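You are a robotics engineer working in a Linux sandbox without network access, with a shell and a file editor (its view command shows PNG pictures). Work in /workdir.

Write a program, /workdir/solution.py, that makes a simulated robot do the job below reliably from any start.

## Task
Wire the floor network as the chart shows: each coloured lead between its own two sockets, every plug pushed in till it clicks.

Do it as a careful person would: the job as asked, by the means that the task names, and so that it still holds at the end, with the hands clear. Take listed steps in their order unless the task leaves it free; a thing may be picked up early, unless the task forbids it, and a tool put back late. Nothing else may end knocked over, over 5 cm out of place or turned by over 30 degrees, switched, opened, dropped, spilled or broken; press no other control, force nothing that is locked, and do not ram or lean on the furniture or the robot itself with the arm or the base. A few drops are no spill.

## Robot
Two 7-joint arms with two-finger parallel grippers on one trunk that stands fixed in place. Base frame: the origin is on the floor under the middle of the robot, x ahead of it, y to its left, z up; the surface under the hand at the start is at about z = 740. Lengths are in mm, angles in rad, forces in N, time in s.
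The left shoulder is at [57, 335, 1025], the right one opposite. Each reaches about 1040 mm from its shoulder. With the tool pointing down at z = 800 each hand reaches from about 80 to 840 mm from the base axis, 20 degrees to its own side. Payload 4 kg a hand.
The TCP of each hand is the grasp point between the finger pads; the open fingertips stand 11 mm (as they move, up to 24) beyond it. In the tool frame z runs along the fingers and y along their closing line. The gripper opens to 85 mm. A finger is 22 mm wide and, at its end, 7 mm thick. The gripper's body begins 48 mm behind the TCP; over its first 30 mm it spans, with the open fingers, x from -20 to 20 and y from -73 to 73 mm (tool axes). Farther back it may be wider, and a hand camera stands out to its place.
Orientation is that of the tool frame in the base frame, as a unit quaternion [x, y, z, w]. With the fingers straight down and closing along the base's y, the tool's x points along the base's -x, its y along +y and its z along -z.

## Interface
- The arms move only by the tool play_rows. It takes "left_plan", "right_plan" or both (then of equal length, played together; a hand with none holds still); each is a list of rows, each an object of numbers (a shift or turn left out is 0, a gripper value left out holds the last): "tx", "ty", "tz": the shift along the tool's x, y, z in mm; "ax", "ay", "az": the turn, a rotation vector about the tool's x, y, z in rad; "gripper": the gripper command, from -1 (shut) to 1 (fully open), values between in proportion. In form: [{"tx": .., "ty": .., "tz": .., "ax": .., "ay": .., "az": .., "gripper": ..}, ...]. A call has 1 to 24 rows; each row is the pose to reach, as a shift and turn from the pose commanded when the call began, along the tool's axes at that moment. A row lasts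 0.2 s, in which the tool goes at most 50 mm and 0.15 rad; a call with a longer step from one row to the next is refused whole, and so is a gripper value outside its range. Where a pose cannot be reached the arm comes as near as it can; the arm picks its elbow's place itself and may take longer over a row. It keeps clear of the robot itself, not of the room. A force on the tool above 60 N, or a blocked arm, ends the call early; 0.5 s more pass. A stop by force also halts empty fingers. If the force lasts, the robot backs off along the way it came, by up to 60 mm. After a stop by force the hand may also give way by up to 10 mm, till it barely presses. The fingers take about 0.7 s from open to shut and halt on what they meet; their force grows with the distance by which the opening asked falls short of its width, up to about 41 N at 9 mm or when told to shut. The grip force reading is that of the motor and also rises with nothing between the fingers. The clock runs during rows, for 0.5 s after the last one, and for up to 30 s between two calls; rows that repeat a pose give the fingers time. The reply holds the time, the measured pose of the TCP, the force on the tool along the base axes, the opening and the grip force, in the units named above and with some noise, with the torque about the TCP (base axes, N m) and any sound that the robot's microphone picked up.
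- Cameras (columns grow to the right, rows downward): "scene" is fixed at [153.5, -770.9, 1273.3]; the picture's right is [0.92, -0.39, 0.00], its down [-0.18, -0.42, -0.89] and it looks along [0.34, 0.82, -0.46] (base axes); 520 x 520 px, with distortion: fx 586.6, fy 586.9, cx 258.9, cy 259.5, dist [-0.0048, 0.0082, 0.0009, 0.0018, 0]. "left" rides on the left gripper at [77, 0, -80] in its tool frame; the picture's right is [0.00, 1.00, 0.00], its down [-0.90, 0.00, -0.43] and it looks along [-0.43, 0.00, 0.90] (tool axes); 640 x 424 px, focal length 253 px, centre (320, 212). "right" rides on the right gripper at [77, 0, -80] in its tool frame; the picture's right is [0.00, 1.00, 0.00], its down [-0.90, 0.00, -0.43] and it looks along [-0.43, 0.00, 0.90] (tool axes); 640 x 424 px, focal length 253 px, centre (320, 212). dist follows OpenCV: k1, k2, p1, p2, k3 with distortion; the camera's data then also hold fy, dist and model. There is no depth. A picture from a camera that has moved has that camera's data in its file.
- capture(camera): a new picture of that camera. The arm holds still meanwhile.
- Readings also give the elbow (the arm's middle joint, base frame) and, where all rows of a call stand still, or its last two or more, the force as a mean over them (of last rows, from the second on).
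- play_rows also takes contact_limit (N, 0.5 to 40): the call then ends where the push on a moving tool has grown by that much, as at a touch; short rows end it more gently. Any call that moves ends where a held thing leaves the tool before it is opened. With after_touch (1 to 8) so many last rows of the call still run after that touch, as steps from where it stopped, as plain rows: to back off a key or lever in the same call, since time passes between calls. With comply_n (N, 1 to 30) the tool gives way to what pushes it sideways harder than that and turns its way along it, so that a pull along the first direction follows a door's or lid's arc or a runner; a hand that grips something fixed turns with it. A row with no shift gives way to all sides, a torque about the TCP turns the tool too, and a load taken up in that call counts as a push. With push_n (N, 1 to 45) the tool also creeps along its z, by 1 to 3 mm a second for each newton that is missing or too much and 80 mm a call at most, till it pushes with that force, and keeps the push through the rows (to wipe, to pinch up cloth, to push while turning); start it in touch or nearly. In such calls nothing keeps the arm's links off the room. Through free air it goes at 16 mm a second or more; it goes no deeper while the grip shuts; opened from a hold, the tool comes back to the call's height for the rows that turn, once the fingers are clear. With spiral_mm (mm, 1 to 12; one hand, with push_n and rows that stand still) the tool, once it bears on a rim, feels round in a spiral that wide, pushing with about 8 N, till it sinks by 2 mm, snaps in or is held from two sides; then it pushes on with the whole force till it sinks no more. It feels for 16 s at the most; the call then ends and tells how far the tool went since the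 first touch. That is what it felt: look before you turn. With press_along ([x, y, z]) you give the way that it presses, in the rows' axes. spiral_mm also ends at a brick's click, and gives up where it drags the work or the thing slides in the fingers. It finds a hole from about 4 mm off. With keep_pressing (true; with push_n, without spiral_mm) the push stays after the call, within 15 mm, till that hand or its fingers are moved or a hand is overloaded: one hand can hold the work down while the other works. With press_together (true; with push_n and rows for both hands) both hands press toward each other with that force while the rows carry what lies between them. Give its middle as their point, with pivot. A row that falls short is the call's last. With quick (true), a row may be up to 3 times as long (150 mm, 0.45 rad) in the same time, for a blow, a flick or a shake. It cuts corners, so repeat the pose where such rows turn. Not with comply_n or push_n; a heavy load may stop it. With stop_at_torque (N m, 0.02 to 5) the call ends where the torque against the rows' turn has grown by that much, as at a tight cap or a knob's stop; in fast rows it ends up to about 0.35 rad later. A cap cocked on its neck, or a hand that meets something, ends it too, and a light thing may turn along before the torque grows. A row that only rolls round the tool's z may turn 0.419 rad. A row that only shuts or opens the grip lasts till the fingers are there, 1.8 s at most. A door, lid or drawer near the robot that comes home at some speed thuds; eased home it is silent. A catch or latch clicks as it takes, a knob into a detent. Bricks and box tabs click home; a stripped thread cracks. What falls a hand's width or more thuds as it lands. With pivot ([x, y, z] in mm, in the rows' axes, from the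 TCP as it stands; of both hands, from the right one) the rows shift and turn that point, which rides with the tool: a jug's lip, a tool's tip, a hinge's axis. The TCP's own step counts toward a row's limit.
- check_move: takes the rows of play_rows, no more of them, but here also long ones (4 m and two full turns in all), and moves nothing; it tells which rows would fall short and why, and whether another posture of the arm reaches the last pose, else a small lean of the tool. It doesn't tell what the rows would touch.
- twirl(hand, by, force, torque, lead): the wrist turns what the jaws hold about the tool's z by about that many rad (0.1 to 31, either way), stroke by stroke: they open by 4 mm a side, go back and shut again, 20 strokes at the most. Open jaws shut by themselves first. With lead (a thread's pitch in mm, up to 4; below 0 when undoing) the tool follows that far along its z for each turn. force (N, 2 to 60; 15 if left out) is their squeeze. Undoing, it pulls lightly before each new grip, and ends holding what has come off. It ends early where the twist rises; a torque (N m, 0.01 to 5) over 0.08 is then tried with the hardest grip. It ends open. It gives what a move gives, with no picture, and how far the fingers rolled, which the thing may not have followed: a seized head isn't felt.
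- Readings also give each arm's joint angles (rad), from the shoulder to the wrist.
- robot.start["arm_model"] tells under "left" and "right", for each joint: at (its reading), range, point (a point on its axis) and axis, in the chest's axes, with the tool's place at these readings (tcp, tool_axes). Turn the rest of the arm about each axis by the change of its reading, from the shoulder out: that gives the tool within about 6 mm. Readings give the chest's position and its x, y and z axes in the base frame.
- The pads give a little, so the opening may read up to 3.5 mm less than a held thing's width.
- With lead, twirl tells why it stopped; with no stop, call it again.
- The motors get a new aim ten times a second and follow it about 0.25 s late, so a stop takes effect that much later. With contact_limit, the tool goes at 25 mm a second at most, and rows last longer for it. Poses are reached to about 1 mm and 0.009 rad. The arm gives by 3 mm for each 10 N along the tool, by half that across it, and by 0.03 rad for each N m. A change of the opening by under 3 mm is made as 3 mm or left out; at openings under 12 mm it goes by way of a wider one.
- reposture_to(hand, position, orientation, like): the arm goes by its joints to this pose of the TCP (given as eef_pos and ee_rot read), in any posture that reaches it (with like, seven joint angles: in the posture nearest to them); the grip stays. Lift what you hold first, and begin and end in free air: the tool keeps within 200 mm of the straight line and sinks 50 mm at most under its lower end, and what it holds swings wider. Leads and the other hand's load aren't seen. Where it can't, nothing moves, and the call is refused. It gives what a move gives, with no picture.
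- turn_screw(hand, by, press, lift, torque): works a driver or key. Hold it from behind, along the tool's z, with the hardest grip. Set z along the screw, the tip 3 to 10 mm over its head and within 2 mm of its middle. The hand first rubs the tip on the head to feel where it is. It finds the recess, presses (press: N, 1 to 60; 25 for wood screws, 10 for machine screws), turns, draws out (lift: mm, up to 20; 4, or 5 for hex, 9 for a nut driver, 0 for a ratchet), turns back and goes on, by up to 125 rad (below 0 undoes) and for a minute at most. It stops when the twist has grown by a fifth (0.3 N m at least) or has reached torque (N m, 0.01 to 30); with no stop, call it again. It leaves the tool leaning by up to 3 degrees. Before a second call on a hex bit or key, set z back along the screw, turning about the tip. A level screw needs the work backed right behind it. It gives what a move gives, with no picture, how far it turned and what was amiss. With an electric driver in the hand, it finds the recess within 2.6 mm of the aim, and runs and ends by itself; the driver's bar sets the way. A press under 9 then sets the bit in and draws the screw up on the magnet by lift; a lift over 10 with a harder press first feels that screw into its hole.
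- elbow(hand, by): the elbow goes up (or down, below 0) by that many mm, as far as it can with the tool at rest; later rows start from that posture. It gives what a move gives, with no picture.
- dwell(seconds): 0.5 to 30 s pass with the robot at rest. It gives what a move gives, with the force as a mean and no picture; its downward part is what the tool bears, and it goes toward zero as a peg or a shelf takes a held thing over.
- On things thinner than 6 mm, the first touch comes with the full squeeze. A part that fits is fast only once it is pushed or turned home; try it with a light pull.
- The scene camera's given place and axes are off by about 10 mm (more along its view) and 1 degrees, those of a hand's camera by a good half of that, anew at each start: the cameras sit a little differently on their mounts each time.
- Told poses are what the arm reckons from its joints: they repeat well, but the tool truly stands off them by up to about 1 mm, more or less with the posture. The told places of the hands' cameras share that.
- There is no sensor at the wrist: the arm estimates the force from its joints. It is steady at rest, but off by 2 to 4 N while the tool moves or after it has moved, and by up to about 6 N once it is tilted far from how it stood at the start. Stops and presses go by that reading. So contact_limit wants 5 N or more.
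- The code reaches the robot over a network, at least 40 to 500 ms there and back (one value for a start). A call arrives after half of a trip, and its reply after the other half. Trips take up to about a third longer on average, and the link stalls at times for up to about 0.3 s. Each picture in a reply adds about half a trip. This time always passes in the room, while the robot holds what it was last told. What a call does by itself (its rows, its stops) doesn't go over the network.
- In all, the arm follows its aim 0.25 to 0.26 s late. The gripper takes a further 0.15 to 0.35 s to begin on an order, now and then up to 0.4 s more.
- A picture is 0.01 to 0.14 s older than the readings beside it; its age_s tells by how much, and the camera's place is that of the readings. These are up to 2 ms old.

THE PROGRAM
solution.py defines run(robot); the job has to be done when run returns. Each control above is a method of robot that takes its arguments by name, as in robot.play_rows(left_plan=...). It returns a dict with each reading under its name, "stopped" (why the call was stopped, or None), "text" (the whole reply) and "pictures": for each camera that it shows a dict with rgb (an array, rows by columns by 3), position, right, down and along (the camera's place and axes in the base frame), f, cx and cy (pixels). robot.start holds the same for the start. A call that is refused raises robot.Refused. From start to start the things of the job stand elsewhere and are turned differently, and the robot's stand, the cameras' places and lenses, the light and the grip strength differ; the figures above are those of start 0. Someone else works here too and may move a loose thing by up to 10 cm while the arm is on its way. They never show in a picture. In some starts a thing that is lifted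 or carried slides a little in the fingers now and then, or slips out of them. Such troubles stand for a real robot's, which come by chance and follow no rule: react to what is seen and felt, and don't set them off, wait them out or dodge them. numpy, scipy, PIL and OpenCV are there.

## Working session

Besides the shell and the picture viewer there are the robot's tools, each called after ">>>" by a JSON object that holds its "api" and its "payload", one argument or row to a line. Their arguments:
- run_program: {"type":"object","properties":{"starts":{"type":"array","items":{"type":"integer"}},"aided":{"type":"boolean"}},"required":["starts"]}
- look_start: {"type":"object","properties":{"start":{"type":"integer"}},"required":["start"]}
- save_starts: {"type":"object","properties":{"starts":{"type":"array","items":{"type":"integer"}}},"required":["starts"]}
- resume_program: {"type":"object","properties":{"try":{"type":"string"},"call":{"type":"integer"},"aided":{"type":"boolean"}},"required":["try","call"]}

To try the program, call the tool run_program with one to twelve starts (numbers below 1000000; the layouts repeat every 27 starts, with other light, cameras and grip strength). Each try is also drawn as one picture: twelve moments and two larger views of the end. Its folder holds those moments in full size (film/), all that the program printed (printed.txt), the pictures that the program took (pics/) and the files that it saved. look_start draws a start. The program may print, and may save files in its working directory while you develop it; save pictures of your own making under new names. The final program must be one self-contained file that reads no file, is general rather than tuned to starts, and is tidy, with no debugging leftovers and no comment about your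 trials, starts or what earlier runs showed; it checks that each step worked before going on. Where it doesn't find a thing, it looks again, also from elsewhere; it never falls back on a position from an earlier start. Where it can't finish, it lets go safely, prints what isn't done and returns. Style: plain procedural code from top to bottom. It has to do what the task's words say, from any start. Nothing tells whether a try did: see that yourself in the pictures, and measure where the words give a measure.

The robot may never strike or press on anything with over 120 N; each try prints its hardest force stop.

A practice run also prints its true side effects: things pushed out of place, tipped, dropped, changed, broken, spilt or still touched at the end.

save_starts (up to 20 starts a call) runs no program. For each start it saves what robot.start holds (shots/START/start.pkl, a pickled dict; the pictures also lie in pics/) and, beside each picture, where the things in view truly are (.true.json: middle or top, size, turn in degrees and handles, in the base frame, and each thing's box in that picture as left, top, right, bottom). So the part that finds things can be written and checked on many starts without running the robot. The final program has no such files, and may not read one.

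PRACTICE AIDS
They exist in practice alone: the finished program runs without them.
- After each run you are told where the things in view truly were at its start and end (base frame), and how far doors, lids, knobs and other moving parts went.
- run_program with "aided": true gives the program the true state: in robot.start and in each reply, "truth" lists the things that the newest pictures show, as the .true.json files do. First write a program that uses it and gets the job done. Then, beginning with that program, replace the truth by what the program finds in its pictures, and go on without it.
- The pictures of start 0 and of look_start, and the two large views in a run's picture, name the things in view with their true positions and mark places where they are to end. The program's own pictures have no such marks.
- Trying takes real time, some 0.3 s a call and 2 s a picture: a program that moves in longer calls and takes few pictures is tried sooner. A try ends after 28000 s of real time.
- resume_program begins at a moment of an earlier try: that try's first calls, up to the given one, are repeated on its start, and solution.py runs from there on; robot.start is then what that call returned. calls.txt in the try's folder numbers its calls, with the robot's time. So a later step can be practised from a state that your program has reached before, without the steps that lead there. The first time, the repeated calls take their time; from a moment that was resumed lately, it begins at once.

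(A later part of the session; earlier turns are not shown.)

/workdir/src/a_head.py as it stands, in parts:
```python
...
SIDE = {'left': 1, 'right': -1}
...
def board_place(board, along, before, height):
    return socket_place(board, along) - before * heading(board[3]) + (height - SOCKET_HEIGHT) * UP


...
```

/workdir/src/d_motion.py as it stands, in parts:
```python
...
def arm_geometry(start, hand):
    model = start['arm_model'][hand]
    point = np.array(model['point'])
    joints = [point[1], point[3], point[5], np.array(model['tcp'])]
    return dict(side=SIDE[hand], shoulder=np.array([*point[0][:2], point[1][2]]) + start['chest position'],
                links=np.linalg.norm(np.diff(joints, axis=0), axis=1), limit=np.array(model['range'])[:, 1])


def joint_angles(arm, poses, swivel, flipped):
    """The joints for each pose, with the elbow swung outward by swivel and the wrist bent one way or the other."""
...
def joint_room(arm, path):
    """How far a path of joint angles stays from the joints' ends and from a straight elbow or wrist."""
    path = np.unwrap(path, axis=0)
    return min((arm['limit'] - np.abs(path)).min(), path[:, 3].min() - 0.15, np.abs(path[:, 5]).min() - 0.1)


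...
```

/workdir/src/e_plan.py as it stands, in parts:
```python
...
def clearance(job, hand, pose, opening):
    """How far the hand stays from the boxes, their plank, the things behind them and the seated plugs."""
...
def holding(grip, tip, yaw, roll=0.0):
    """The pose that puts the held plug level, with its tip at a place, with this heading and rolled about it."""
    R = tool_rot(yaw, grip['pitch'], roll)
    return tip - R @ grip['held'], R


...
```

```bash
cd /workdir && cat src/g_work.py src/z_dev.py
```

```text
# ---------------------------------------------------------------- finding the sockets and the plugs

# Poses of the left hand, mirrored for the right one: x, y, z, yaw, pitch, roll.
SURVEY = [(450, 220, 890, -0.5, 0.3, 0.0), (450, 220, 880, 0.1, 0.5, 0.0), (470, 200, 880, 0.5, 0.0, 0.3),
          (480, 230, 890, 1.4, 0.1, 0.0), (440, 230, 990, 0.2, 0.1, 0.0)]
# Places from which to read the chart: along the row, before it, height.
CHART_VIEWS = [(-170, -80, 330), (-190, -110, 320), (-140, -110, 320), (-170, -30, 350), (-260, -60, 340), (-80, -60, 340)]


def move_both(job, goals):
    steps = {hand: in_steps([pose_of(job, hand), goal], 45.0, 0.13) for hand, goal in goals.items()}
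    count = max(map(len, steps.values())) + 1
    plans = {hand + '_plan': as_rows(pose_of(job, hand), (path + path[-1:] * count)[:count])
             for hand, path in steps.items()}
    note_reply(job, job['robot'].play_rows(**plans))


def survey(job, shift):
    """Look over the table with both hands, to learn how their cameras sit and where the sockets are. True if sure."""
    pictures = {hand: [] for hand in SIDE}
    job['tag'] = 'survey'  #DEV
    for x, y, z, yaw, pitch, roll in SURVEY:
        move_both(job, {hand: (np.array([x, side * y, z]) + shift, tool_rot(side * yaw, pitch, side * roll))
                        for hand, side in SIDE.items()})
        for hand in SIDE:
            pictures[hand].append(job['robot'].capture(camera=hand)['pictures'][hand])
            keep(job, hand, dict(pictures={hand: pictures[hand][-1]}))  #DEV
    views, tops = {}, []
    for hand, side in SIDE.items():
        job['mount'][hand], top, misfit = calibrate(pictures[hand], np.array([500, 200 * side]) + shift[:2])
        note(job, 'calibrated', hand, job['mount'][hand], top, misfit)  #DEV
        if misfit > 0.6:
            return False
        tops.append(top)
        views[hand] = [make_view(picture, job['mount'][hand]) for picture in pictures[hand]]
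    every = views['left'] + views['right']
    board, count = fine_board(every, rough_board(every, np.mean(tops)), 10.0)
    job['board'] = {hand: fine_board(views[hand], board, 1.0)[0] for hand in SIDE}
    job['top'] = np.mean(tops)  #DEV
    note(job, 'board', board, count, tops, job['board']['left'], job['board']['right'])  #DEV
    return count >= 15


def find_chart(job):
    """Read the chart from one place after another until two readings agree. Gives that reading, or None."""
    board, readings = job['board']['left'], []
    for place in CHART_VIEWS:
        pose = board_place(board, *place), tool_rot(board[3], 0.75)
        way = cheapest(postures(job, 'left', [pose]))
        if way and travel(job, way, pose):
            job['tag'] = ('chart',)  #DEV
            chart = read_chart(look(job, 'left'), board)
            note(job, 'chart', chart)  #DEV
            if chart and chart in readings:
                return chart
            readings.append(chart)
    return None


def scan_views(job, middle):
    """Views of the table round a place along the row, and the board as that hand reckons it; or None."""
    ways = []
    for (hand, board), lean in itertools.product(job['board'].items(), (0.0, 0.15, 0.3)):
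        poses = [(board_place(board, middle + along, before, 190), tool_rot(board[3], pitch))
                 for along, before, pitch in ((-70, 180, 0.05), (70, 180, 0.05), (70, 90, lean), (-70, 90, lean))]
        ways += [{**way, 'poses': poses, 'cost': way['cost'] + 3 * lean} for way in postures(job, hand, poses)]
    for way in sorted(ways, key=lambda way: way['cost'])[:3]:
        if travel(job, way, way['poses'][0]):
            set_jaws(job, way['hand'], 0.0)
            return look_from(job, way['hand'], way['poses']), job['board'][way['hand']]
    return None


def locate(job, colour, side, expected):
    """Find a lead's loose plug, the one on the given side if both are loose. Gives the scan and the plug, or None."""
    fixed = [name for name, lead in job['seated'].items() if lead == colour]
    first = np.clip(expected, -400, 430)
    others = sorted((-380, -130, 130, 380), key=lambda middle: abs(middle - first))
    second_best = None
    for middle in [first] + [middle for middle in others if abs(middle - first) > 60]:
        job['tag'] = ('scan', colour, middle)  #DEV
        seen = scan_views(job, middle)
        if seen is None:
            continue
        scan = map_leads(*seen, middle, colour, fixed)
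        plugs = find_plugs(scan)
        scan_note(job, scan, plugs)  #DEV
        outward = heading(scan['board'][3] + side * np.pi / 2)
        for plug in plugs:
            plug['flanked'] = crowding(scan, 'flat', plug['at'], plug['yaw']) > 40
            if plug['score'] > 0.7 and (fixed or heading(plug['yaw']) @ outward > -0.3):
                return scan, plug
            if second_best is None or plug['score'] > second_best[1]['score']:
                second_best = scan, plug
    return second_best


# ---------------------------------------------------------------- handling a lead

def slide_clear(job, scan, plug, route):
    """Press a fingertip on the cable behind a plug and slide it to where the plug can be taken. True if it slid."""
    plan = plan_slide(job, scan, plug, route)
    note(job, 'SLIDE', plan and (on_board(scan['board'], plan[1][0]).round().tolist(), on_board(scan['board'], plan[1][0] + plan[2]).round().tolist()))  #DEV
    if plan is None:
        return False
    way, (p, R), shift = plan
    hand = way['hand']
    if not travel(job, way, (p + 110 * UP, R)):
        return False
    set_jaws(job, hand, 0.0)
    move(job, hand, [(p + 50 * UP, R)])
    move(job, hand, [(p - 4 * UP, R)], shift=4, contact_limit=6)
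    height = pose_of(job, hand)[0][2] - p[2]
    note(job, 'touched at', height)  #DEV
    if height < 12:
        play(job, hand, [{}] * 3, push_n=4)
        start = pose_of(job, hand)
        steps = in_steps([start, (start[0] + shift, start[1])], 6.0, 0.13)
        play(job, hand, as_rows(start, steps + steps[-1:]), push_n=4)
    rise(job, hand)
    return height < 12


def pick_up(job, plug, plan):
    """Look at the plug from close by and shut the fingers on its boot. Gives the grip, or None."""
    hand, board = plan['hand'], job['board'][plan['hand']]
    poses = look_poses(job, hand, grasp_pose(plug, plan['pitch']))
    if not travel(job, plan, poses[0]):
        note(job, 'OUTCOME no way')  #DEV
        return None
    set_jaws(job, hand, GRASP_OPENING)
    job['tag'] = ('close', plug['colour'], plan, plug)  #DEV
    views = look_from(job, hand, poses)
    plug = settle_plug(views, board, plug)
    plug_note(job, 'close', plug)  #DEV
    p, R = grasp = grasp_pose(plug, plan['pitch'])
    grip = {**plan, 'held': held_tip(plug, grasp), 'gold': [gold_shown(views, plug, face) for face in (-1, 0, 1)]}
    if (plug['fit'] < 0.68 or clearance(job, hand, grasp, GRASP_OPENING) < 0
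            or not in_reach(job, hand, [grasp] + carry_poses(job, grasp, grip))):
        note(job, 'OUTCOME', plug['fit'], clearance(job, hand, grasp, GRASP_OPENING))  #DEV
        return None
    move(job, hand, [(p - 25 * R[:, 2], R)])
    move(job, hand, [grasp], shift=5, contact_limit=8)
    note(job, 'short by', np.linalg.norm(pose_of(job, hand)[0] - p), 'flanked', plug['flanked'], 'gold', np.round(grip['gold'], 2).tolist())  #DEV
    if np.linalg.norm(pose_of(job, hand)[0] - p) < 6.5 and 13.0 < set_jaws(job, hand, 0.0) < 15.5:
        grip.update(taken=pose_of(job, hand), held=held_tip(plug, pose_of(job, hand)))
        hand_note(job, 'grasped', grip, plug['colour'])  #DEV
        job['tag'] = ('held', plug['colour'], grip, plug); look(job, hand)  #DEV
        return grip
    note(job, 'BAD GRASP', job['now'][hand + '_width'])  #DEV
    job['tag'] = ('bad', plug['colour'], plan); look(job, hand)  #DEV
    let_go(job, hand)
    return None


def lay_down(job, hand, poses):
    """Carry the held plug through the poses, easing it onto the table at the last, and let go."""
    p, R = poses[-1]
    if move(job, hand, poses[:-1] + [(p + 15 * UP, R)], shift=25):
        move(job, hand, [(p + UP, R)], shift=4, contact_limit=8)
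    let_go(job, hand)


def way_upright(grip):
    """Which way round a plug has to roll to bring its gold contacts to the top."""
    left, _, right = grip['gold']
    return 1 if left > right + 0.03 else -1


def is_on_side(job, grip):
    """The boot is a little less high than wide, and the contacts show on top only if the plug is upright."""
    return job['now'][grip['hand'] + '_width'] < (13.95 if grip['gold'][1] > 0.1 else 14.25)


def lay_out(job, grip, way_round):
    """Draw the held plug's lead straight, which untwists it, and lay the plug on a free spot, rolled this way round."""
    hand = grip['hand']
    for route in rolling_routes(grip['scan'], grip['plug'], way_round):
        poses = carry_poses(job, pose_of(job, hand), {**grip, 'route': route})
        path = joint_angles(job['arm'][hand], in_steps(poses, 80.0, 0.3), grip['swivel'], grip['flipped'])
        if (joint_room(job['arm'][hand], path) > 0 and clearance(job, hand, poses[-1], GRASP_OPENING) > 10
                and in_reach(job, hand, poses)):
            note(job, 'ROLL', way_round, np.round(route, 2).tolist())  #DEV
            move(job, hand, poses[:2], shift=25)
            move(job, hand, poses[2:3], shift=20, contact_limit=8)
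            lay_down(job, hand, poses[3:])
            job['tag'] = ('rolled', grip['plug']['colour']); look(job, hand)  #DEV
            rise(job, hand)
            move(job, hand, [(pose_of(job, hand)[0], poses[2][1])])
            return
    p, R = grip['taken']
    lay_down(job, hand, [(p + 60 * UP, R), (p, R)])


def take_plug(job, colour, side, expected, route):
    """Find a plug, free it or turn it over if it lies badly, and grip it for a route. Gives the grip, or None."""
    missed, way_round = [], 0
    for attempt in range(10):
        found = locate(job, colour, side, expected)
        if found is None:
            return None
        scan, plug = found
        expected = on_board(scan['board'], plug['at'])[0]
        misses = sum(np.linalg.norm(plug['at'] - place) < 15 for place in missed)
        if misses == 3:
            return None
        plan = plan_grasp(job, plug, route)
        crowded = crowding(scan, 'high', plug['at'], plug['yaw']) > 25
        note(job, '===', colour, side, on_board(scan['board'], plug['at']).round(), 'crowd', crowding(scan, 'high', plug['at'], plug['yaw']), crowding(scan, 'flat', plug['at'], plug['yaw']), plan and [round(float(v), 2) if isinstance(v, float) else v for k, v in plan.items() if k != 'route'])  #DEV
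        if (plan is None or misses or (crowded and attempt < 2)) and slide_clear(job, scan, plug, route):
            continue
        grip = plan and pick_up(job, plug, {**plan, 'scan': scan, 'plug': plug})
        if grip is None:
            missed.append(plug['at'])
        elif is_on_side(job, grip):
            way_round = -way_round or way_upright(grip)  # a lead's twist that undid one roll helps the opposite one
            lay_out(job, grip, way_round)
            expected = hand_along(job)
        else:
            return grip
    return None


def draw_out(job, colour):
    """Pull a lead out to the right from under the others, and leave it bent so that its far plug stays clear of them."""
    route = [(620, 170, 60, -1.57, 0), (700, 170, 60, -1.57, 0), (570, 20, 60, 0, 0), (570, 20, AXIS_HEIGHT, 0, 0)]
    for _ in range(3):
        grip = take_plug(job, colour, -1, 380, route)
        if grip is None:
            return
        hand, poses = grip['hand'], carry_poses(job, grip['taken'], grip)
        if move(job, hand, poses[:2], shift=25) and move(job, hand, poses[2:4], shift=20, contact_limit=12):
            lay_down(job, hand, poses[4:])
            return
        note(job, 'DRAW FAILED')  #DEV
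        p, R = pose_of(job, hand)
        lay_down(job, hand, [(np.r_[p[:2], grip['taken'][0][2]], R)])


def plug_in(job, colour, name, side, expected):
    """Take one of a lead's plugs to a socket and push it home. True once it has clicked."""
    for _ in range(TRIES):
        grip = take_plug(job, colour, side, expected, socket_route(name))
        if grip is None:
            return False
        hand, poses = grip['hand'], carry_poses(job, grip['taken'], grip)
        arrived = move(job, hand, poses, shift=25) and is_holding(job, hand)
        job['tag'] = ('standoff', colour, name, grip); look(job, hand); hand_note(job, 'standoff', grip, colour)  #DEV
        job['shaken'] |= 'pop' in job['heard']
        job['heard'].clear()
        if arrived and push_home(job, grip, name):
            job['heard'].clear()
            job['seated'][name] = colour
            let_go(job, hand)
            return True
        note(job, 'NOT HOME', arrived)  #DEV
        job['tag'] = ('nosnap', colour, name, grip); look(job, hand)  #DEV
        if arrived:
            draw_back(job, hand, 30)
        if is_holding(job, hand):
            lay_out(job, grip, 0)
        else:
            let_go(job, hand)
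        expected = hand_along(job)
    return False


def press_again(job, name):
    """Grip a plug where it should sit in its socket and push it home once more. False if none is there."""
    ways = []
    for hand, board in job['board'].items():
        plug = seated_plug(board, name)
        grasp = grasp_pose(plug, 0.35)
        ways += [{**way, 'grasp': grasp, 'held': held_tip(plug, grasp)} for way in postures(job, hand, [grasp])]
    way = cheapest(ways)
    if way is None:
        return True
    hand, (p, R) = way['hand'], way['grasp']
    if not travel(job, way, (p - 100 * R[:, 2], R)):
        return True
    set_jaws(job, hand, GRASP_OPENING)
    move(job, hand, [(p - 40 * R[:, 2], R)])
    blocked = not move(job, hand, [(p, R)], shift=5, contact_limit=8)
    there = blocked or set_jaws(job, hand, 0.0) > 10
    if there and not blocked:
        press(job, way, 35)
        press(job, way, 3)
    note(job, 'PRESSED AGAIN', name, blocked, there)  #DEV
    let_go(job, hand)
    return there


def check_seats(job):
    """Strike from the seated plugs those that have come out; any that may have been loosened is pressed again."""
    doubtful = list(job['seated']) if job['shaken'] or 'pop' in job['heard'] else []
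    job['tag'] = ('check',)  #DEV
    seen = scan_views(job, 0)
    if seen is not None and not doubtful:
        views, board = seen
        doubtful = [name for name, colour in job['seated'].items() if lead_at_socket(views, board, colour, name) < 0.3]
        note(job, 'seat', [round(float(lead_at_socket(views, board, colour, name)), 2) for name, colour in job['seated'].items()])  #DEV
    for name in doubtful:
        if not press_again(job, name):
            del job['seated'][name]
    job['shaken'] = False
    job['heard'].clear()


# ---------------------------------------------------------------- the job

def wire_all(job, chart):
    """Plug in all that is still loose, in an order in which no finished lead covers a plug that is yet to be taken.

    First come the left ends from the middle outward, then their right ends, and the lead at the far right last.
    """
    places = {colour: [SOCKETS[name] for name in names] for colour, names in chart.items()}
    last, *others = sorted(chart, key=places.get, reverse=True)
    steps = [(colour, 0, -230) for colour in others]
    steps += [(colour, 1, places[colour][0] + 400) for colour in sorted(others, key=lambda colour: places[colour][1])]
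    for colour, end, expected in steps + [(last, 0, 150), (last, 1, 430)]:
        if chart[colour][end] in job['seated']:
            continue
        if (colour, end) == (last, 0) and colour not in job['seated'].values():
            draw_out(job, colour)
        plug_in(job, colour, chart[colour][end], 1 - 2 * end, expected)


def get_ready(job):
    """Shut the fingers, bring both arms into a known posture and survey the table. True if the sockets were found."""
    shut = [dict(gripper=-1.0)] * 3
    note_reply(job, job['robot'].play_rows(left_plan=shut, right_plan=shut))
    for hand in sorted(SIDE, key=lambda hand: SIDE[hand] * pose_of(job, hand)[0][1]):
        reposture(job, hand, (np.array([420.0, 260.0 * SIDE[hand], 1020.0]), tool_rot(0.2 * SIDE[hand], 0.1)), 0.5, False)
    found = any(survey(job, np.array(shift)) for shift in ((0.0, 0, 0), (40, 30, 10), (-10, -40, 20)))
    park(job, 'right')
    return found


def run(robot):
    job = dict(robot=robot, now=robot.start, arm={hand: arm_geometry(robot.start, hand) for hand in SIDE},
               hand='left', mount={}, board={}, seated={}, heard=[], shaken=False)
    if not get_ready(job):
        print('Nothing is plugged in: the sockets were not found.')
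        return
    chart = find_chart(job)
    if chart is None:
        print('Nothing is plugged in: the chart could not be read.')
        return
    wanted = [name for names in chart.values() for name in names]
    for _ in range(ROUNDS):
        try:
            wire_all(job, chart)
            check_seats(job)
        except robot.Refused as refusal:
            print('The robot refused a move:', refusal)
            let_go(job, job['hand'])
        if len(job['seated']) == len(wanted):
            break
    park(job, job['hand'])
    missing = [name for name in wanted if name not in job['seated']]
    print('Not plugged in: ' + ', '.join(missing) if missing else 'All plugs have clicked home.')


import pickle, time
def note(job, *a):
    with open('log.txt', 'a') as f:
        print(f"[{job['now']['time_s']:.0f}]", *[np.round(x, 1 if len(x) == 3 else 3).tolist() if isinstance(x, np.ndarray) else round(float(x), 2) if isinstance(x, (float, np.floating)) else x for x in a], file=f)
def log(job, what, hand, *a):
    r = job['now']
    if r.get('truth'): job['truth'] = r['truth']
    with open('moves.txt', 'a') as f:
        print(f"[{r['time_s']:.0f}]", what, hand, *[{k: v for k, v in x.items() if k not in ('press_along', 'pivot')} if isinstance(x, dict) else x for x in a], r[hand + '_eef_pos'], 'F', r[hand + '_force'], 'w', r[hand + '_width'], 'q', np.round(r[hand + '_joint angles'], 1).tolist(), r['stopped'], r.get('heard'), file=f)
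    if r.get('heard'): note(job, 'HEARD', r['heard'])
    if r['stopped'] and 'sank' not in r['stopped'] and 'as was asked' not in r['stopped']: note(job, 'STOPPED', r['stopped'])
def slim(tag):
    return tuple({k: v for k, v in x.items() if k != 'scan'} if isinstance(x, dict) else x for x in tag) if isinstance(tag, tuple) else tag
def keep(job, hand, reply):
    pic = {k: v for k, v in reply['pictures'][hand].items() if k != 'rgb'}
    job.setdefault('kept', []).append(dict(hand=hand, pic=pic, truth=reply.get('truth'), tag=slim(job.get('tag')), reading={k: v for k, v in job['now'].items() if k.startswith(hand) or k == 'time_s'}, board={h: b.copy() for h, b in job.get('board', {}).items()}, seated=list(job.get('seated', []))))
    if reply.get('truth'): job['truth'] = reply['truth']
    pickle.dump(dict(kept=job['kept'], mount=job['mount'], top=job.get('top')), open('kept.pkl', 'wb'))
def true_plug(job, colour, at):
    ts = [t for t in job.get('truth') or [] if t['name'] == colour + ' plug']
    if not ts: return None
    t = min(ts, key=lambda t: np.linalg.norm(t['centre'] - at))
    p = dict(at=np.array(t['centre']) - [0, 0, 0.5], yaw=np.radians(t['yaw'] + 90), tilt=np.radians(t['tilt'] - 90), roll=0.0)
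    p['at'] = p['at'] - 2 * plug_axes(p)[:, 0]
    return p
def plug_note(job, what, plug):
    t = true_plug(job, plug['colour'], plug['at']); b = job['board']['left']
    err = t and [*((plug['at'] - t['at']) @ plug_axes(t)).round(1).tolist(), round(np.degrees(wrap(plug['yaw'] - t['yaw']))), round(np.degrees(plug['tilt'] - t['tilt']))]
    note(job, what, plug['colour'], on_board(b, plug['at']).round(), round(np.degrees(wrap(plug['yaw'] - b[3]))), 'fit', plug['fit'], plug.get('score') if what == 'scan' else [float(x) for x in plug.get('dbg', [])], 'err', err)
def scan_note(job, scan, plugs):
    if not plugs: note(job, 'scan', scan['colour'], 'NONE', scan['corner'][0] + 330)
    for plug in plugs: plug_note(job, 'scan', plug)
def hand_note(job, what, grip, colour):
    hand = grip['hand']; pose = pose_of(job, hand); t = true_plug(job, colour, pose[0])
    job['held_colour'] = colour
    note(job, what, 'w', job['now'][hand + '_width'], 'tip err', t and held_tip(t, pose) - grip['held'], 'tilt', t and round(np.degrees(t['tilt'])))
def push_note(job, grip, name, what):
    hand = grip['hand']
    note(job, what, tip_offset(job, grip, name), 'F', np.round(job['now'][hand + '_force']), 'w', job['now'][hand + '_width'])
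TRIES, ROUNDS = 2, 1
```

```bash
cd /workdir && ls -d runs/024* && pgrep -af mem.txt; ls runs/024_start112 | head -20; cut -c1-200 runs/024_start112/log.txt | grep -n -i -E "yellow|ROLL|grasped|gold" | sed -n 1,200p | tail -90
```

```text
runs/024_start110
runs/024_start112
runs/024_start118
runs/024_start120
runs/024_start121
runs/024_start122
runs/024_start124
runs/024_start125
runs/024_start126
runs/024_start127
runs/024_start129
runs/024_start133
calls.txt
film
film.png
kept.pkl
log.txt
moves.txt
pics
printed.txt
solution.py
19:[100] short by 0.41 flanked True gold [-0.03, 0.26, 0.02]
20:[102] grasped w 15.2 tip err None tilt None
33:[161] short by 0.6 flanked False gold [0.03, 0.24, 0.0]
34:[163] grasped w 14.4 tip err None tilt None
45:[208] short by 0.77 flanked True gold [0.01, 0.28, 0.57]
46:[210] grasped w 14.8 tip err None tilt None
58:[260] short by 0.78 flanked False gold [0.02, 0.24, -0.0]
59:[262] grasped w 14.4 tip err None tilt None
70:[311] short by 0.57 flanked True gold [0.02, 0.29, 0.02]
83:[373] short by 0.8 flanked True gold [0.01, 0.33, 0.01]
84:[375] grasped w 14.8 tip err None tilt None
103:[483] short by 0.81 flanked False gold [0.02, 0.32, 0.01]
104:[485] grasped w 14.4 tip err None tilt None
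121:[558] short by 0.45 flanked False gold [0.03, 0.31, 0.01]
122:[560] grasped w 14.8 tip err None tilt None
132:[601] short by 0.85 flanked True gold [0.05, 0.31, 0.01]
133:[603] grasped w 14.4 tip err None tilt None
142:[646] scan yellow [385.0, 115.0, 7.0] -80 fit 0.88 0.88 err None
143:[646] === yellow -1 [386.0, 114.0, 7.0] crowd 0.0 4.23 ['right', 0.5, True, 0.16, 0.25]
145:[658] close yellow [387.0, 115.0, 7.0] -81 fit 0.88 [0.91, 0.88, 1.7, 0.01, -0.0] err None
146:[663] short by 0.51 flanked False gold [0.04, -0.0, 0.01]
147:[664] grasped w 13.7 tip err None tilt None
148:[664] ROLL -1 [[453.04, 185.0, 50.0, -1.56, 0.0], [425.04, 185.0, 50.0, -0.94, -0.92], [425.04, 185.0, 16.0, -0.94, -0.92]]
150:[695] scan yellow [417.0, 225.0, 7.0] -86 fit 0.89 0.89 err None
151:[695] === yellow -1 [419.0, 225.0, 7.0] crowd 0.0 0.07 ['right', 0.5, True, 0.39, 0.25]
153:[709] close yellow [418.0, 225.0, 7.0] -86 fit 0.85 [0.89, 0.85, 1.9, -0.0, -0.02] err None
154:[714] short by 1.08 flanked False gold [0.01, -0.01, -0.02]
155:[715] grasped w 13.7 tip err None tilt None
156:[715] ROLL 1 [[457.73, 110.0, 50.0, -1.27, 0.0], [457.73, 110.0, 50.0, -1.27, 0.0], [457.73, 110.0, 16.0, -1.27, 0.0]]
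158:[746] scan yellow [426.0, 126.0, 7.0] -78 fit 0.89 0.89 err None
159:[746] === yellow -1 [427.0, 125.0, 7.0] crowd 0.0 0.16 ['right', 0.5, True, 0.2, 0.25]
161:[759] close yellow [427.0, 126.0, 7.0] -79 fit 0.88 [0.91, 0.88, 1.5, 0.01, -0.0] err None
162:[763] short by 0.81 flanked False gold [0.04, -0.0, -0.0]
163:[765] grasped w 13.7 tip err None tilt None
164:[765] ROLL -1 [[495.65, 210.0, 50.0, -1.57, 0.0], [467.65, 210.0, 50.0, -0.94, -0.92], [467.65, 210.0, 16.0, -0.94, -0.92]]
166:[797] scan yellow [444.0, 245.0, 7.0] -88 fit 0.89 0.89 err None
167:[797] === yellow -1 [445.0, 244.0, 7.0] crowd 0.0 1.6 ['right', 0.5, True, 0.45, 0.25]
169:[810] close yellow [445.0, 245.0, 7.0] -89 fit 0.84 [0.9, 0.84, 2.3, 0.01, 0.05] err None
170:[815] short by 0.82 flanked False gold [0.04, -0.01, 0.01]
171:[816] grasped w 13.7 tip err None tilt None
172:[816] ROLL 1 [[489.37, 135.0, 50.0, -1.31, 0.0], [489.37, 135.0, 50.0, -1.31, 0.0], [489.37, 135.0, 16.0, -1.31, 0.0]]
174:[847] scan yellow [448.0, 142.0, 7.0] -79 fit 0.88 0.88 err None
175:[847] === yellow -1 [449.0, 141.0, 7.0] crowd 0.0 0.8 ['right', 0.5, True, 0.24, 0.25]
177:[860] close yellow [449.0, 141.0, 7.0] -80 fit 0.86 [0.91, 0.86, 2.0, 0.0, -0.0] err None
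178:[864] short by 0.53 flanked False gold [0.05, 0.0, 0.01]
179:[866] grasped w 13.7 tip err None tilt None
180:[866] ROLL -1 [[516.58, 235.0, 50.0, -1.6, 0.0], [488.58, 235.0, 50.0, -0.96, -0.92], [488.58, 235.0, 16.0, -0.96, -0.92]]
182:[898] scan yellow [448.0, 274.0, 7.0] -103 fit 0.9 0.9 err None
183:[898] === yellow -1 [449.0, 274.0, 7.0] crowd 0.0 1.69 ['right', 0.5, True, 0.47, 0.25]
185:[912] close yellow [449.0, 275.0, 7.0] -103 fit 0.87 [0.92, 0.87, 2.0, 0.01, 0.05] err None
186:[916] short by 0.51 flanked False gold [0.04, 0.0, -0.0]
187:[918] grasped w 13.7 tip err None tilt None
188:[918] ROLL 1 [[519.19, 160.0, 50.0, -1.53, 0.0], [519.19, 160.0, 50.0, -1.53, 0.0], [519.19, 160.0, 16.0, -1.53, 0.0]]
190:[949] scan yellow [455.0, 160.0, 7.0] -86 fit 0.87 0.87 err None
191:[949] === yellow -1 [456.0, 159.0, 7.0] crowd 0.0 1.06 ['right', 0.5, True, 0.26, 0.25]
193:[964] close yellow [456.0, 160.0, 7.0] -86 fit 0.85 [0.91, 0.85, 2.2, 0.02, 0.03] err None
194:[968] short by 0.33 flanked False gold [0.02, -0.0, 0.04]
195:[970] grasped w 13.7 tip err None tilt None
196:[970] ROLL -1 [[515.25, 235.0, 50.0, -1.66, 0.0], [487.25, 235.0, 50.0, -1.0, -0.92], [487.25, 235.0, 16.0, -1.0, -0.92]]
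198:[1003] scan yellow [457.0, 275.0, 7.0] -98 fit 0.9 0.9 err None
199:[1003] === yellow -1 [458.0, 274.0, 7.0] crowd 0.0 1.78 ['right', 0.5, True, 0.51, 0.25]
201:[1018] close yellow [458.0, 275.0, 7.0] -98 fit 0.87 [0.91, 0.87, 1.8, 0.01, 0.02] err None
202:[1022] short by 0.8 flanked False gold [0.01, -0.01, -0.0]
203:[1024] grasped w 13.7 tip err None tilt None
204:[1024] ROLL 1 [[509.74, 110.0, 50.0, -1.34, 0.0], [509.74, 110.0, 50.0, -1.34, 0.0], [509.74, 110.0, 16.0, -1.34, 0.0]]
206:[1056] scan yellow [462.0, 119.0, 7.0] -79 fit 0.89 0.89 err None
207:[1056] === yellow -1 [463.0, 118.0, 7.0] crowd 0.0 0.0 ['right', 0.5, True, 0.19, 0.25]
209:[1070] close yellow [463.0, 119.0, 7.0] -80 fit 0.87 [0.91, 0.87, 1.8, 0.0, 0.04] err None
210:[1075] short by 0.56 flanked False gold [0.04, -0.0, 0.02]
211:[1077] grasped w 13.7 tip err None tilt None
212:[1077] ROLL -1 [[522.33, 110.0, 50.0, -1.39, 0.0], [494.33, 110.0, 50.0, -0.83, -0.92], [494.33, 110.0, 16.0, -0.83, -0.92]]
214:[1107] scan yellow [473.0, 146.0, 7.0] -78 fit 0.87 0.87 err None
215:[1107] === yellow -1 [474.0, 145.0, 7.0] crowd 0.0 0.0 ['right', 0.5, True, 0.25, 0.25]
217:[1120] close yellow [474.0, 146.0, 7.0] -78 fit 0.86 [0.91, 0.86, 1.9, -0.0, -0.04] err None
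218:[1124] short by 0.62 flanked False gold [0.04, -0.01, 0.06]
219:[1126] grasped w 13.7 tip err None tilt None
220:[1126] ROLL 1 [[537.62, 160.0, 50.0, -1.42, 0.0], [537.62, 160.0, 50.0, -1.42, 0.0], [537.62, 160.0, 16.0, -1.42, 0.0]]
222:[1155] scan yellow [468.0, 165.0, 7.0] -88 fit 0.89 0.89 err None
223:[1155] scan yellow [-57.0, 224.0, 7.0] 115 fit 0.79 0.79 err None
224:[1155] === yellow 1 [-56.0, 223.0, 7.0] crowd 90.83 10.24 ['right', 0.9, True, 0.54, 0.25]
229:[1192] scan yellow [-137.0, 176.0, 12.0] 62 fit 0.89 0.89 err None
230:[1192] === yellow 1 [-137.0, 176.0, 12.0] crowd 0.0 44.06 ['left', 0.5, False, 0.49, 0.25]
232:[1203] close yellow [-137.0, 176.0, 12.0] 61 fit 0.92 [] err None
233:[1208] short by 0.32 flanked True gold [-0.04, 0.22, -0.02]
234:[1210] grasped w 14.4 tip err None tilt None
242:[1255] scan yellow [465.0, 166.0, 7.0] -75 fit 0.9 0.9 err None
243:[1255] === yellow -1 [465.0, 165.0, 7.0] crowd 0.0 0.0 ['right', 0.5, True, 0.27, 0.25]
245:[1270] close yellow [466.0, 165.0, 7.0] -75 fit 0.91 [0.93, 0.91, 1.0, -0.01, 0.05] err None
246:[1275] short by 0.4 flanked False gold [0.02, 0.31, 0.01]
247:[1277] grasped w 14.4 tip err None tilt None
```

View /workdir/runs/024_start121/film.png

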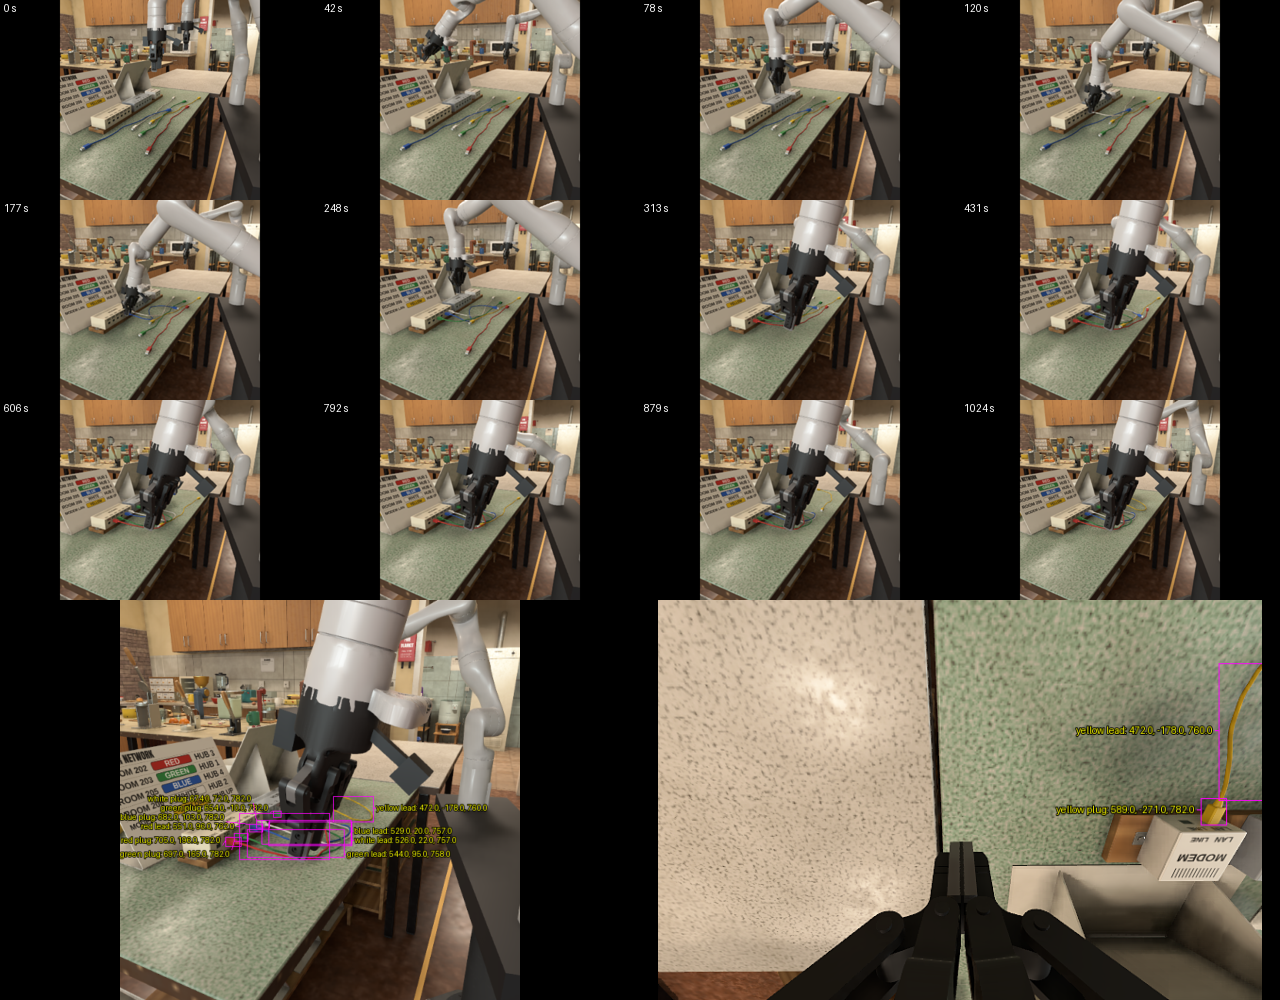

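```bash
cd /workdir && cat dev/lib.py dev/build.sh dev/ed.py dev/odd.sh; ls shots | head -40; ls dev
```

```text
import pickle, glob, os, sys, time
import numpy as np
np.set_printoptions(precision=2, suppress=True, linewidth=190)
for part in sorted(os.path.basename(f)[:-3] for f in glob.glob('/workdir/src/[a-y]_*.py')):
    if os.path.exists(f'/workdir/src/{part}.py'):
        exec(compile(open(f'/workdir/src/{part}.py').read(), part, 'exec'))
def note(*a): pass
def load_run(name):
    d = pickle.load(open(f'/workdir/runs/{name}/kept.pkl','rb'))
    fs = [f for f in sorted(glob.glob(f'/workdir/runs/{name}/pics/*.png'), key=lambda f:int(os.path.basename(f).split('_')[0])) if not os.path.basename(f).startswith('000_')]
    for k, f in zip(d['kept'], fs): k['file'] = f; k['mount'] = d['mount'].get(k['hand']); k['top'] = d['top']
    assert len(fs) == len(d['kept']), (len(fs), len(d['kept']))
    return d['kept']
def view_of(k):
    return make_view({**k['pic'], 'rgb': cv2.imread(k['file'])[..., ::-1].copy()}, k['mount'])
def topdown(view, board, h=0.0, u0=-700, u1=750, d0=-120, d1=380, res=1.0):
    right, out = heading(board[3]-np.pi/2), -heading(board[3])
    return resample(view, board[:3] + (h-42)*UP + u0*right + d0*out, res*out, res*right, (int((d1-d0)/res), int((u1-u0)/res)))
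def save(name, rgb): cv2.imwrite(f'/workdir/view/{name}.png', np.ascontiguousarray(rgb[..., ::-1]))
def grid(ims, n):
    ims = list(ims)
    while len(ims) % n: ims.append(ims[0]*0)
    return np.vstack([np.hstack(ims[i:i+n]) for i in range(0, len(ims), n)])
def label(im, t, pos=(4,14), col=(255,255,0), s=0.5):
    im = np.ascontiguousarray(im); cv2.putText(im, str(t), pos, 0, s, col, 1, cv2.LINE_AA); return im
#!/bin/bash
cd /workdir; cat src/[a-y]_*.py src/z_dev.py "$@" > solution.py; python -c "import ast;ast.parse(open('solution.py').read())"
def sub(path, old, new, count=1):
    p='/workdir/src/'+path; s=open(p).read()
    assert old in s, (path, old[:70])
    assert count != 1 or s.count(old) == 1, ('many', path, old[:70])
    open(p,'w').write(s.replace(old,new))
def swap(path, name, new):
    """replace a whole top-level function"""
    import re
    p='/workdir/src/'+path; s=open(p).read()
    m=re.search(r'^def '+name+r'\(.*?(?=\n\n\n|\n*\Z)', s, re.S|re.M); assert m, name
    open(p,'w').write(s[:m.start()]+new.strip('\n')+s[m.end():] if new.strip() else s[:m.start()]+s[m.end()+3:])
#!/bin/bash
# unusual events of a run
for d in /workdir/runs/$1_start*; do echo "## $(basename $d): $(cat $d/printed.txt | tail -1)"; grep -h "SLIDE\|OUTCOME\|BAD GRASP\|NOT HOME\|DRAW FAILED\|PRESSED AGAIN\|STOPPED\|NONE\|enter [48]\|pop\|thud\|refused\|ROLL" $d/log.txt | cut -c1-${2:-90} | tr '\n' '|'; echo; done
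0
1
10
11
12
13
14
15
16
17
18
19
2
20
21
22
23
24
25
26
27
28
29
3
4
5
6
7
8
9
_case.py
aided1.py
aided2.py
base.py
build.sh
calib0.py
common.py
e1.py
e2.py
e3.py
e4.py
e5.py
e6.py
e7.py
ed.py
kin.py
lg.sh
lib.py
meas.py
meas2.py
mkres.py
odd.sh
show.py
showt.py
t_board.py
t_cal.py
t_chart.py
t_cls.py
t_col.py
t_crop.py
t_ext.py
t_find.py
t_fine.py
t_glare.py
t_kin.py
t_m.py
t_maps.py
t_ovl.py
t_plan.py
t_plank.py
t_reach.py
t_scan.py
tab.py
vis.py
x1.py
x2.py
x3.py
x_chart.py
x_roll.py
zoom.py
```

```bash
cd /workdir && grep -H "ROLL" runs/02[0-4]*/log.txt | cut -c1-170
```

```text
runs/020_start15/log.txt:[492] ROLL -1 [[305.96, 235.0, 50.0, -1.89, 0.0], [305.96, 235.0, 50.0, -1.89, -0.92], [305.96, 235.0, 16.0, -1.89, -0.92]]
runs/020_start22/log.txt:[498] ROLL -1 [[305.96, 235.0, 50.0, -1.89, 0.0], [305.96, 235.0, 50.0, -1.89, -0.92], [305.96, 235.0, 16.0, -1.89, -0.92]]
runs/021_start30/log.txt:[531] ROLL 0 [[249.44, 210.0, 50.0, -1.83, 0.0], [249.44, 210.0, 50.0, -1.83, 0.0], [249.44, 210.0, 16.0, -1.83, 0.0]]
runs/022_start52/log.txt:[465] ROLL -1 [[446.48, 235.0, 50.0, -1.43, 0.0], [446.48, 235.0, 50.0, -1.43, -0.92], [446.48, 235.0, 16.0, -1.43, -0.92]]
runs/022_start52/log.txt:[516] ROLL -1 [[478.63, 210.0, 50.0, -1.53, 0.0], [478.63, 210.0, 50.0, -1.53, -0.92], [478.63, 210.0, 16.0, -1.53, -0.92]]
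runs/022_start52/log.txt:[562] ROLL -1 [[499.13, 135.0, 50.0, -1.43, 0.0], [471.13, 135.0, 50.0, -0.86, -0.92], [471.13, 135.0, 16.0, -0.86, -0.92]]
runs/024_start112/log.txt:[664] ROLL -1 [[453.04, 185.0, 50.0, -1.56, 0.0], [425.04, 185.0, 50.0, -0.94, -0.92], [425.04, 185.0, 16.0, -0.94, -0.92]]
runs/024_start112/log.txt:[715] ROLL 1 [[457.73, 110.0, 50.0, -1.27, 0.0], [457.73, 110.0, 50.0, -1.27, 0.0], [457.73, 110.0, 16.0, -1.27, 0.0]]
runs/024_start112/log.txt:[765] ROLL -1 [[495.65, 210.0, 50.0, -1.57, 0.0], [467.65, 210.0, 50.0, -0.94, -0.92], [467.65, 210.0, 16.0, -0.94, -0.92]]
runs/024_start112/log.txt:[816] ROLL 1 [[489.37, 135.0, 50.0, -1.31, 0.0], [489.37, 135.0, 50.0, -1.31, 0.0], [489.37, 135.0, 16.0, -1.31, 0.0]]
runs/024_start112/log.txt:[866] ROLL -1 [[516.58, 235.0, 50.0, -1.6, 0.0], [488.58, 235.0, 50.0, -0.96, -0.92], [488.58, 235.0, 16.0, -0.96, -0.92]]
runs/024_start112/log.txt:[918] ROLL 1 [[519.19, 160.0, 50.0, -1.53, 0.0], [519.19, 160.0, 50.0, -1.53, 0.0], [519.19, 160.0, 16.0, -1.53, 0.0]]
runs/024_start112/log.txt:[970] ROLL -1 [[515.25, 235.0, 50.0, -1.66, 0.0], [487.25, 235.0, 50.0, -1.0, -0.92], [487.25, 235.0, 16.0, -1.0, -0.92]]
runs/024_start112/log.txt:[1024] ROLL 1 [[509.74, 110.0, 50.0, -1.34, 0.0], [509.74, 110.0, 50.0, -1.34, 0.0], [509.74, 110.0, 16.0, -1.34, 0.0]]
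runs/024_start112/log.txt:[1077] ROLL -1 [[522.33, 110.0, 50.0, -1.39, 0.0], [494.33, 110.0, 50.0, -0.83, -0.92], [494.33, 110.0, 16.0, -0.83, -0.92]]
runs/024_start112/log.txt:[1126] ROLL 1 [[537.62, 160.0, 50.0, -1.42, 0.0], [537.62, 160.0, 50.0, -1.42, 0.0], [537.62, 160.0, 16.0, -1.42, 0.0]]
runs/024_start121/log.txt:[593] ROLL 0 [[329.35, 110.0, 50.0, -1.62, 0.0], [329.35, 110.0, 50.0, -1.62, 0.0], [329.35, 110.0, 16.0, -1.62, 0.0]]
runs/024_start121/log.txt:[655] ROLL -1 [[324.1, 160.0, 50.0, -1.73, 0.0], [296.1, 160.0, 50.0, -1.04, -0.92], [296.1, 160.0, 16.0, -1.04, -0.92]]
runs/024_start121/log.txt:[714] ROLL 1 [[327.39, 135.0, 50.0, -1.68, 0.0], [327.39, 135.0, 50.0, -1.68, 0.0], [327.39, 135.0, 16.0, -1.68, 0.0]]
runs/024_start133/log.txt:[500] ROLL 1 [[444.79, 235.0, 50.0, -1.61, 0.0], [444.79, 235.0, 50.0, -1.61, 0.0], [444.79, 235.0, 16.0, -1.61, 0.0]]
runs/024_start133/log.txt:[555] ROLL -1 [[479.94, 160.0, 50.0, -1.52, 0.0], [451.94, 160.0, 50.0, -0.91, -0.92], [451.94, 160.0, 16.0, -0.91, -0.92]]
runs/024_start133/log.txt:[603] ROLL 1 [[487.62, 135.0, 50.0, -1.29, 0.0], [487.62, 135.0, 50.0, -1.29, 0.0], [487.62, 135.0, 16.0, -1.29, 0.0]]
runs/024_start133/log.txt:[651] ROLL -1 [[521.46, 235.0, 50.0, -1.62, 0.0], [521.46, 235.0, 50.0, -1.62, -0.92], [521.46, 235.0, 16.0, -1.62, -0.92]]
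```

```bash
cd /workdir && cat > dev/t_roll.py <<'E'
exec(open('/workdir/dev/lib.py').read())
st = pickle.load(open('shots/4/start.pkl','rb'))
kept = pickle.load(open('runs/024_start112/kept.pkl','rb'))['kept']
k = [k for k in kept if isinstance(k['tag'], tuple) and k['tag'][0]=='held' and abs(k['reading']['time_s']-715)<3][0]
grip = k['tag'][2]
job = dict(arm={h: arm_geometry(st,h) for h in SIDE}, board=k['board'], seated={n:0 for n in k['seated']})
print(job['arm']['right'], k['board'], k['reading'])
board = k['board']['right']
for flipped in (True, False):
  for before in (110,170,235):
    for turn in (-1.9,-1.5,-0.9,-0.45,0.0):
      for roll in (0.92,):
        pose = holding(grip, board_place(board, 430, before, 16), board[3]+turn, roll)
        best = max(((joint_room(job['arm']['right'], joint_angles(job['arm']['right'], [pose], s, flipped)), s) for s in np.arange(-0.3,1.5,0.2)))
        q = joint_angles(job['arm']['right'], [pose], grip['swivel'], flipped)
        print(flipped, before, turn, roll, q[0], round(joint_room(job['arm']['right'], q),2), np.round(best,2), round(clearance(job,'right',pose,23)))
E
python dev/t_roll.py; sed -n 150,160p runs/024_start112/log.txt | cut -c1-250; grep -c check runs/024_start112/calls.txt; grep -h "check" runs/02[0-4]*/log.txt | cut -c1-250 | head
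```

```text
{'side': -1, 'shoulder': array([  60.1, -329.9, 1024.9]), 'links': array([420.8 , 314.45, 309.5 ]), 'limit': array([3.05, 2.2 , 3.05, 2.53, 3.05, 2.04, 3.05])} {'left': array([678.38,  58.03, 780.44,   0.15]), 'right': array([677.54,  59.17, 780.84,   0.15])} {'time_s': 715.3, 'right_eef_pos': [515.5, -381.8, 766.6], 'right_ee_rot': [0.624, 0.772, -0.078, 0.097], 'right_force': [2.0, 0.3, 1.5], 'right_mean force': [2.0, 0.38, 1.4], 'right_torque': [0.06, 0.23, -0.08], 'right_width': 13.7, 'right_grip_force': 41.0, 'right_joint angles': [-0.407, 0.88, -0.714, 1.864, -2.025, -0.894, -2.344], 'right_elbow': [353.1, -464.0, 1296.1], "right joints allow a turn about the tool's z of": [1.571, -5.585]}
True 110 -1.9 0.92 [-0.11  1.07 -0.56  2.14 -0.85 -1.28  2.15] 0.39 [0.39 0.9 ] 80
True 110 -1.5 0.92 [-0.41  1.08 -0.55  2.32 -0.27 -1.19  2.28] 0.21 [0.21 0.9 ] 95
True 110 -0.9 0.92 [-0.88  1.07 -0.56  2.14  0.78 -0.54  2.18] 0.39 [0.39 0.5 ] 110
True 110 -0.45 0.92 [-0.95  1.11 -0.56  1.76  2.25 -0.59  1.05] 0.49 [0.77 0.1 ] 119
True 110 0.0 0.92 [-0.83  1.24 -0.53  1.25  2.74 -1.14  0.81] 0.31 [0.7 0.1] 125
True 170 -1.9 0.92 [-0.09  1.08 -0.55  2.33 -0.82 -1.42  1.99] 0.2 [0.2 0.9] 140
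True 170 -1.5 0.92 [-0.44  1.14 -0.53  2.51 -0.2  -1.41  2.24] 0.02 [0.02 1.3 ] 155
True 170 -0.9 0.92 [-1.01  1.08 -0.56  2.29  0.78 -0.61  2.31] 0.24 [0.24 1.3 ] 170
True 170 -0.45 0.92 [-1.07  1.09 -0.56  1.91  2.23 -0.57  1.18] 0.47 [0.62 0.1 ] 179
True 170 0.0 0.92 [-0.94  1.19 -0.54  1.45  2.76 -1.07  0.89] 0.3 [ 0.7 -0.1] 184
True 235 -1.9 0.92 [-0.03  1.15 -0.52  2.53 -0.82 -1.6   1.78] 0.01 [0.01 1.1 ] 196
True 235 -1.5 0.92 [-0.46  1.28 -0.48  2.7  -0.1  -1.72  2.24] -0.17 [-0.17  1.3 ] 220
True 235 -0.9 0.92 [-1.17  1.11 -0.54  2.43  0.82 -0.64  2.46] 0.1 [0.1 1.3] 235
True 235 -0.45 0.92 [-1.21  1.07 -0.56  2.04  2.25 -0.55  1.29] 0.45 [0.49 0.3 ] 244
True 235 0.0 0.92 [-1.06  1.14 -0.55  1.62  2.79 -1.01  0.97] 0.26 [ 0.75 -0.1 ] 249
False 110 -1.9 0.92 [-0.11  1.07 -0.56  2.14  2.29  1.28 -0.99] 0.39 [0.39 0.9 ] 80
False 110 -1.5 0.92 [-0.41  1.08 -0.55  2.32  2.88  1.19 -0.86] 0.18 [0.21 1.3 ] 95
False 110 -0.9 0.92 [-0.88  1.07 -0.56  2.14 -2.37  0.54 -0.96] 0.39 [0.39 0.5 ] 110
False 110 -0.45 0.92 [-0.95  1.11 -0.56  1.76 -0.89  0.59 -2.09] 0.49 [0.77 0.1 ] 119
False 110 0.0 0.92 [-0.83  1.24 -0.53  1.25 -0.4   1.14 -2.33] 0.72 [0.84 0.3 ] 125
False 170 -1.9 0.92 [-0.09  1.08 -0.55  2.33  2.32  1.42 -1.15] 0.2 [0.2 0.9] 140
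False 170 -1.5 0.92 [-0.44  1.14 -0.53  2.51  2.95  1.41 -0.9 ] 0.02 [0.02 1.3 ] 155
False 170 -0.9 0.92 [-1.01  1.08 -0.56  2.29 -2.36  0.61 -0.83] 0.24 [0.24 1.3 ] 170
False 170 -0.45 0.92 [-1.07  1.09 -0.56  1.91 -0.91  0.57 -1.96] 0.47 [0.62 0.1 ] 179
False 170 0.0 0.92 [-0.94  1.19 -0.54  1.45 -0.38  1.07 -2.25] 0.8 [0.91 0.3 ] 184
False 235 -1.9 0.92 [-0.03  1.15 -0.52  2.53  2.32  1.6  -1.37] 0.01 [0.01 1.1 ] 196
False 235 -1.5 0.92 [-0.46  1.28 -0.48  2.7   3.04  1.72 -0.91] -0.17 [-0.17  1.3 ] 220
False 235 -0.9 0.92 [-1.17  1.11 -0.54  2.43 -2.32  0.64 -0.68] 0.1 [0.1 1.3] 235
False 235 -0.45 0.92 [-1.21  1.07 -0.56  2.04 -0.89  0.55 -1.85] 0.45 [0.49 0.3 ] 244
False 235 0.0 0.92 [-1.06  1.14 -0.55  1.62 -0.35  1.01 -2.17] 0.88 [0.91 0.3 ] 249
[695] scan yellow [417.0, 225.0, 7.0] -86 fit 0.89 0.89 err None
[695] === yellow -1 [419.0, 225.0, 7.0] crowd 0.0 0.07 ['right', 0.5, True, 0.39, 0.25]
[701] posture off 0.61
[709] close yellow [418.0, 225.0, 7.0] -86 fit 0.85 [0.89, 0.85, 1.9, -0.0, -0.02] err None
[714] short by 1.08 flanked False gold [0.01, -0.01, -0.02]
[715] grasped w 13.7 tip err None tilt None
[715] ROLL 1 [[457.73, 110.0, 50.0, -1.27, 0.0], [457.73, 110.0, 50.0, -1.27, 0.0], [457.73, 110.0, 16.0, -1.27, 0.0]]
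[735] posture off 0.47
[746] scan yellow [426.0, 126.0, 7.0] -78 fit 0.89 0.89 err None
[746] === yellow -1 [427.0, 125.0, 7.0] crowd 0.0 0.16 ['right', 0.5, True, 0.2, 0.25]
[751] posture off 0.52
85
```

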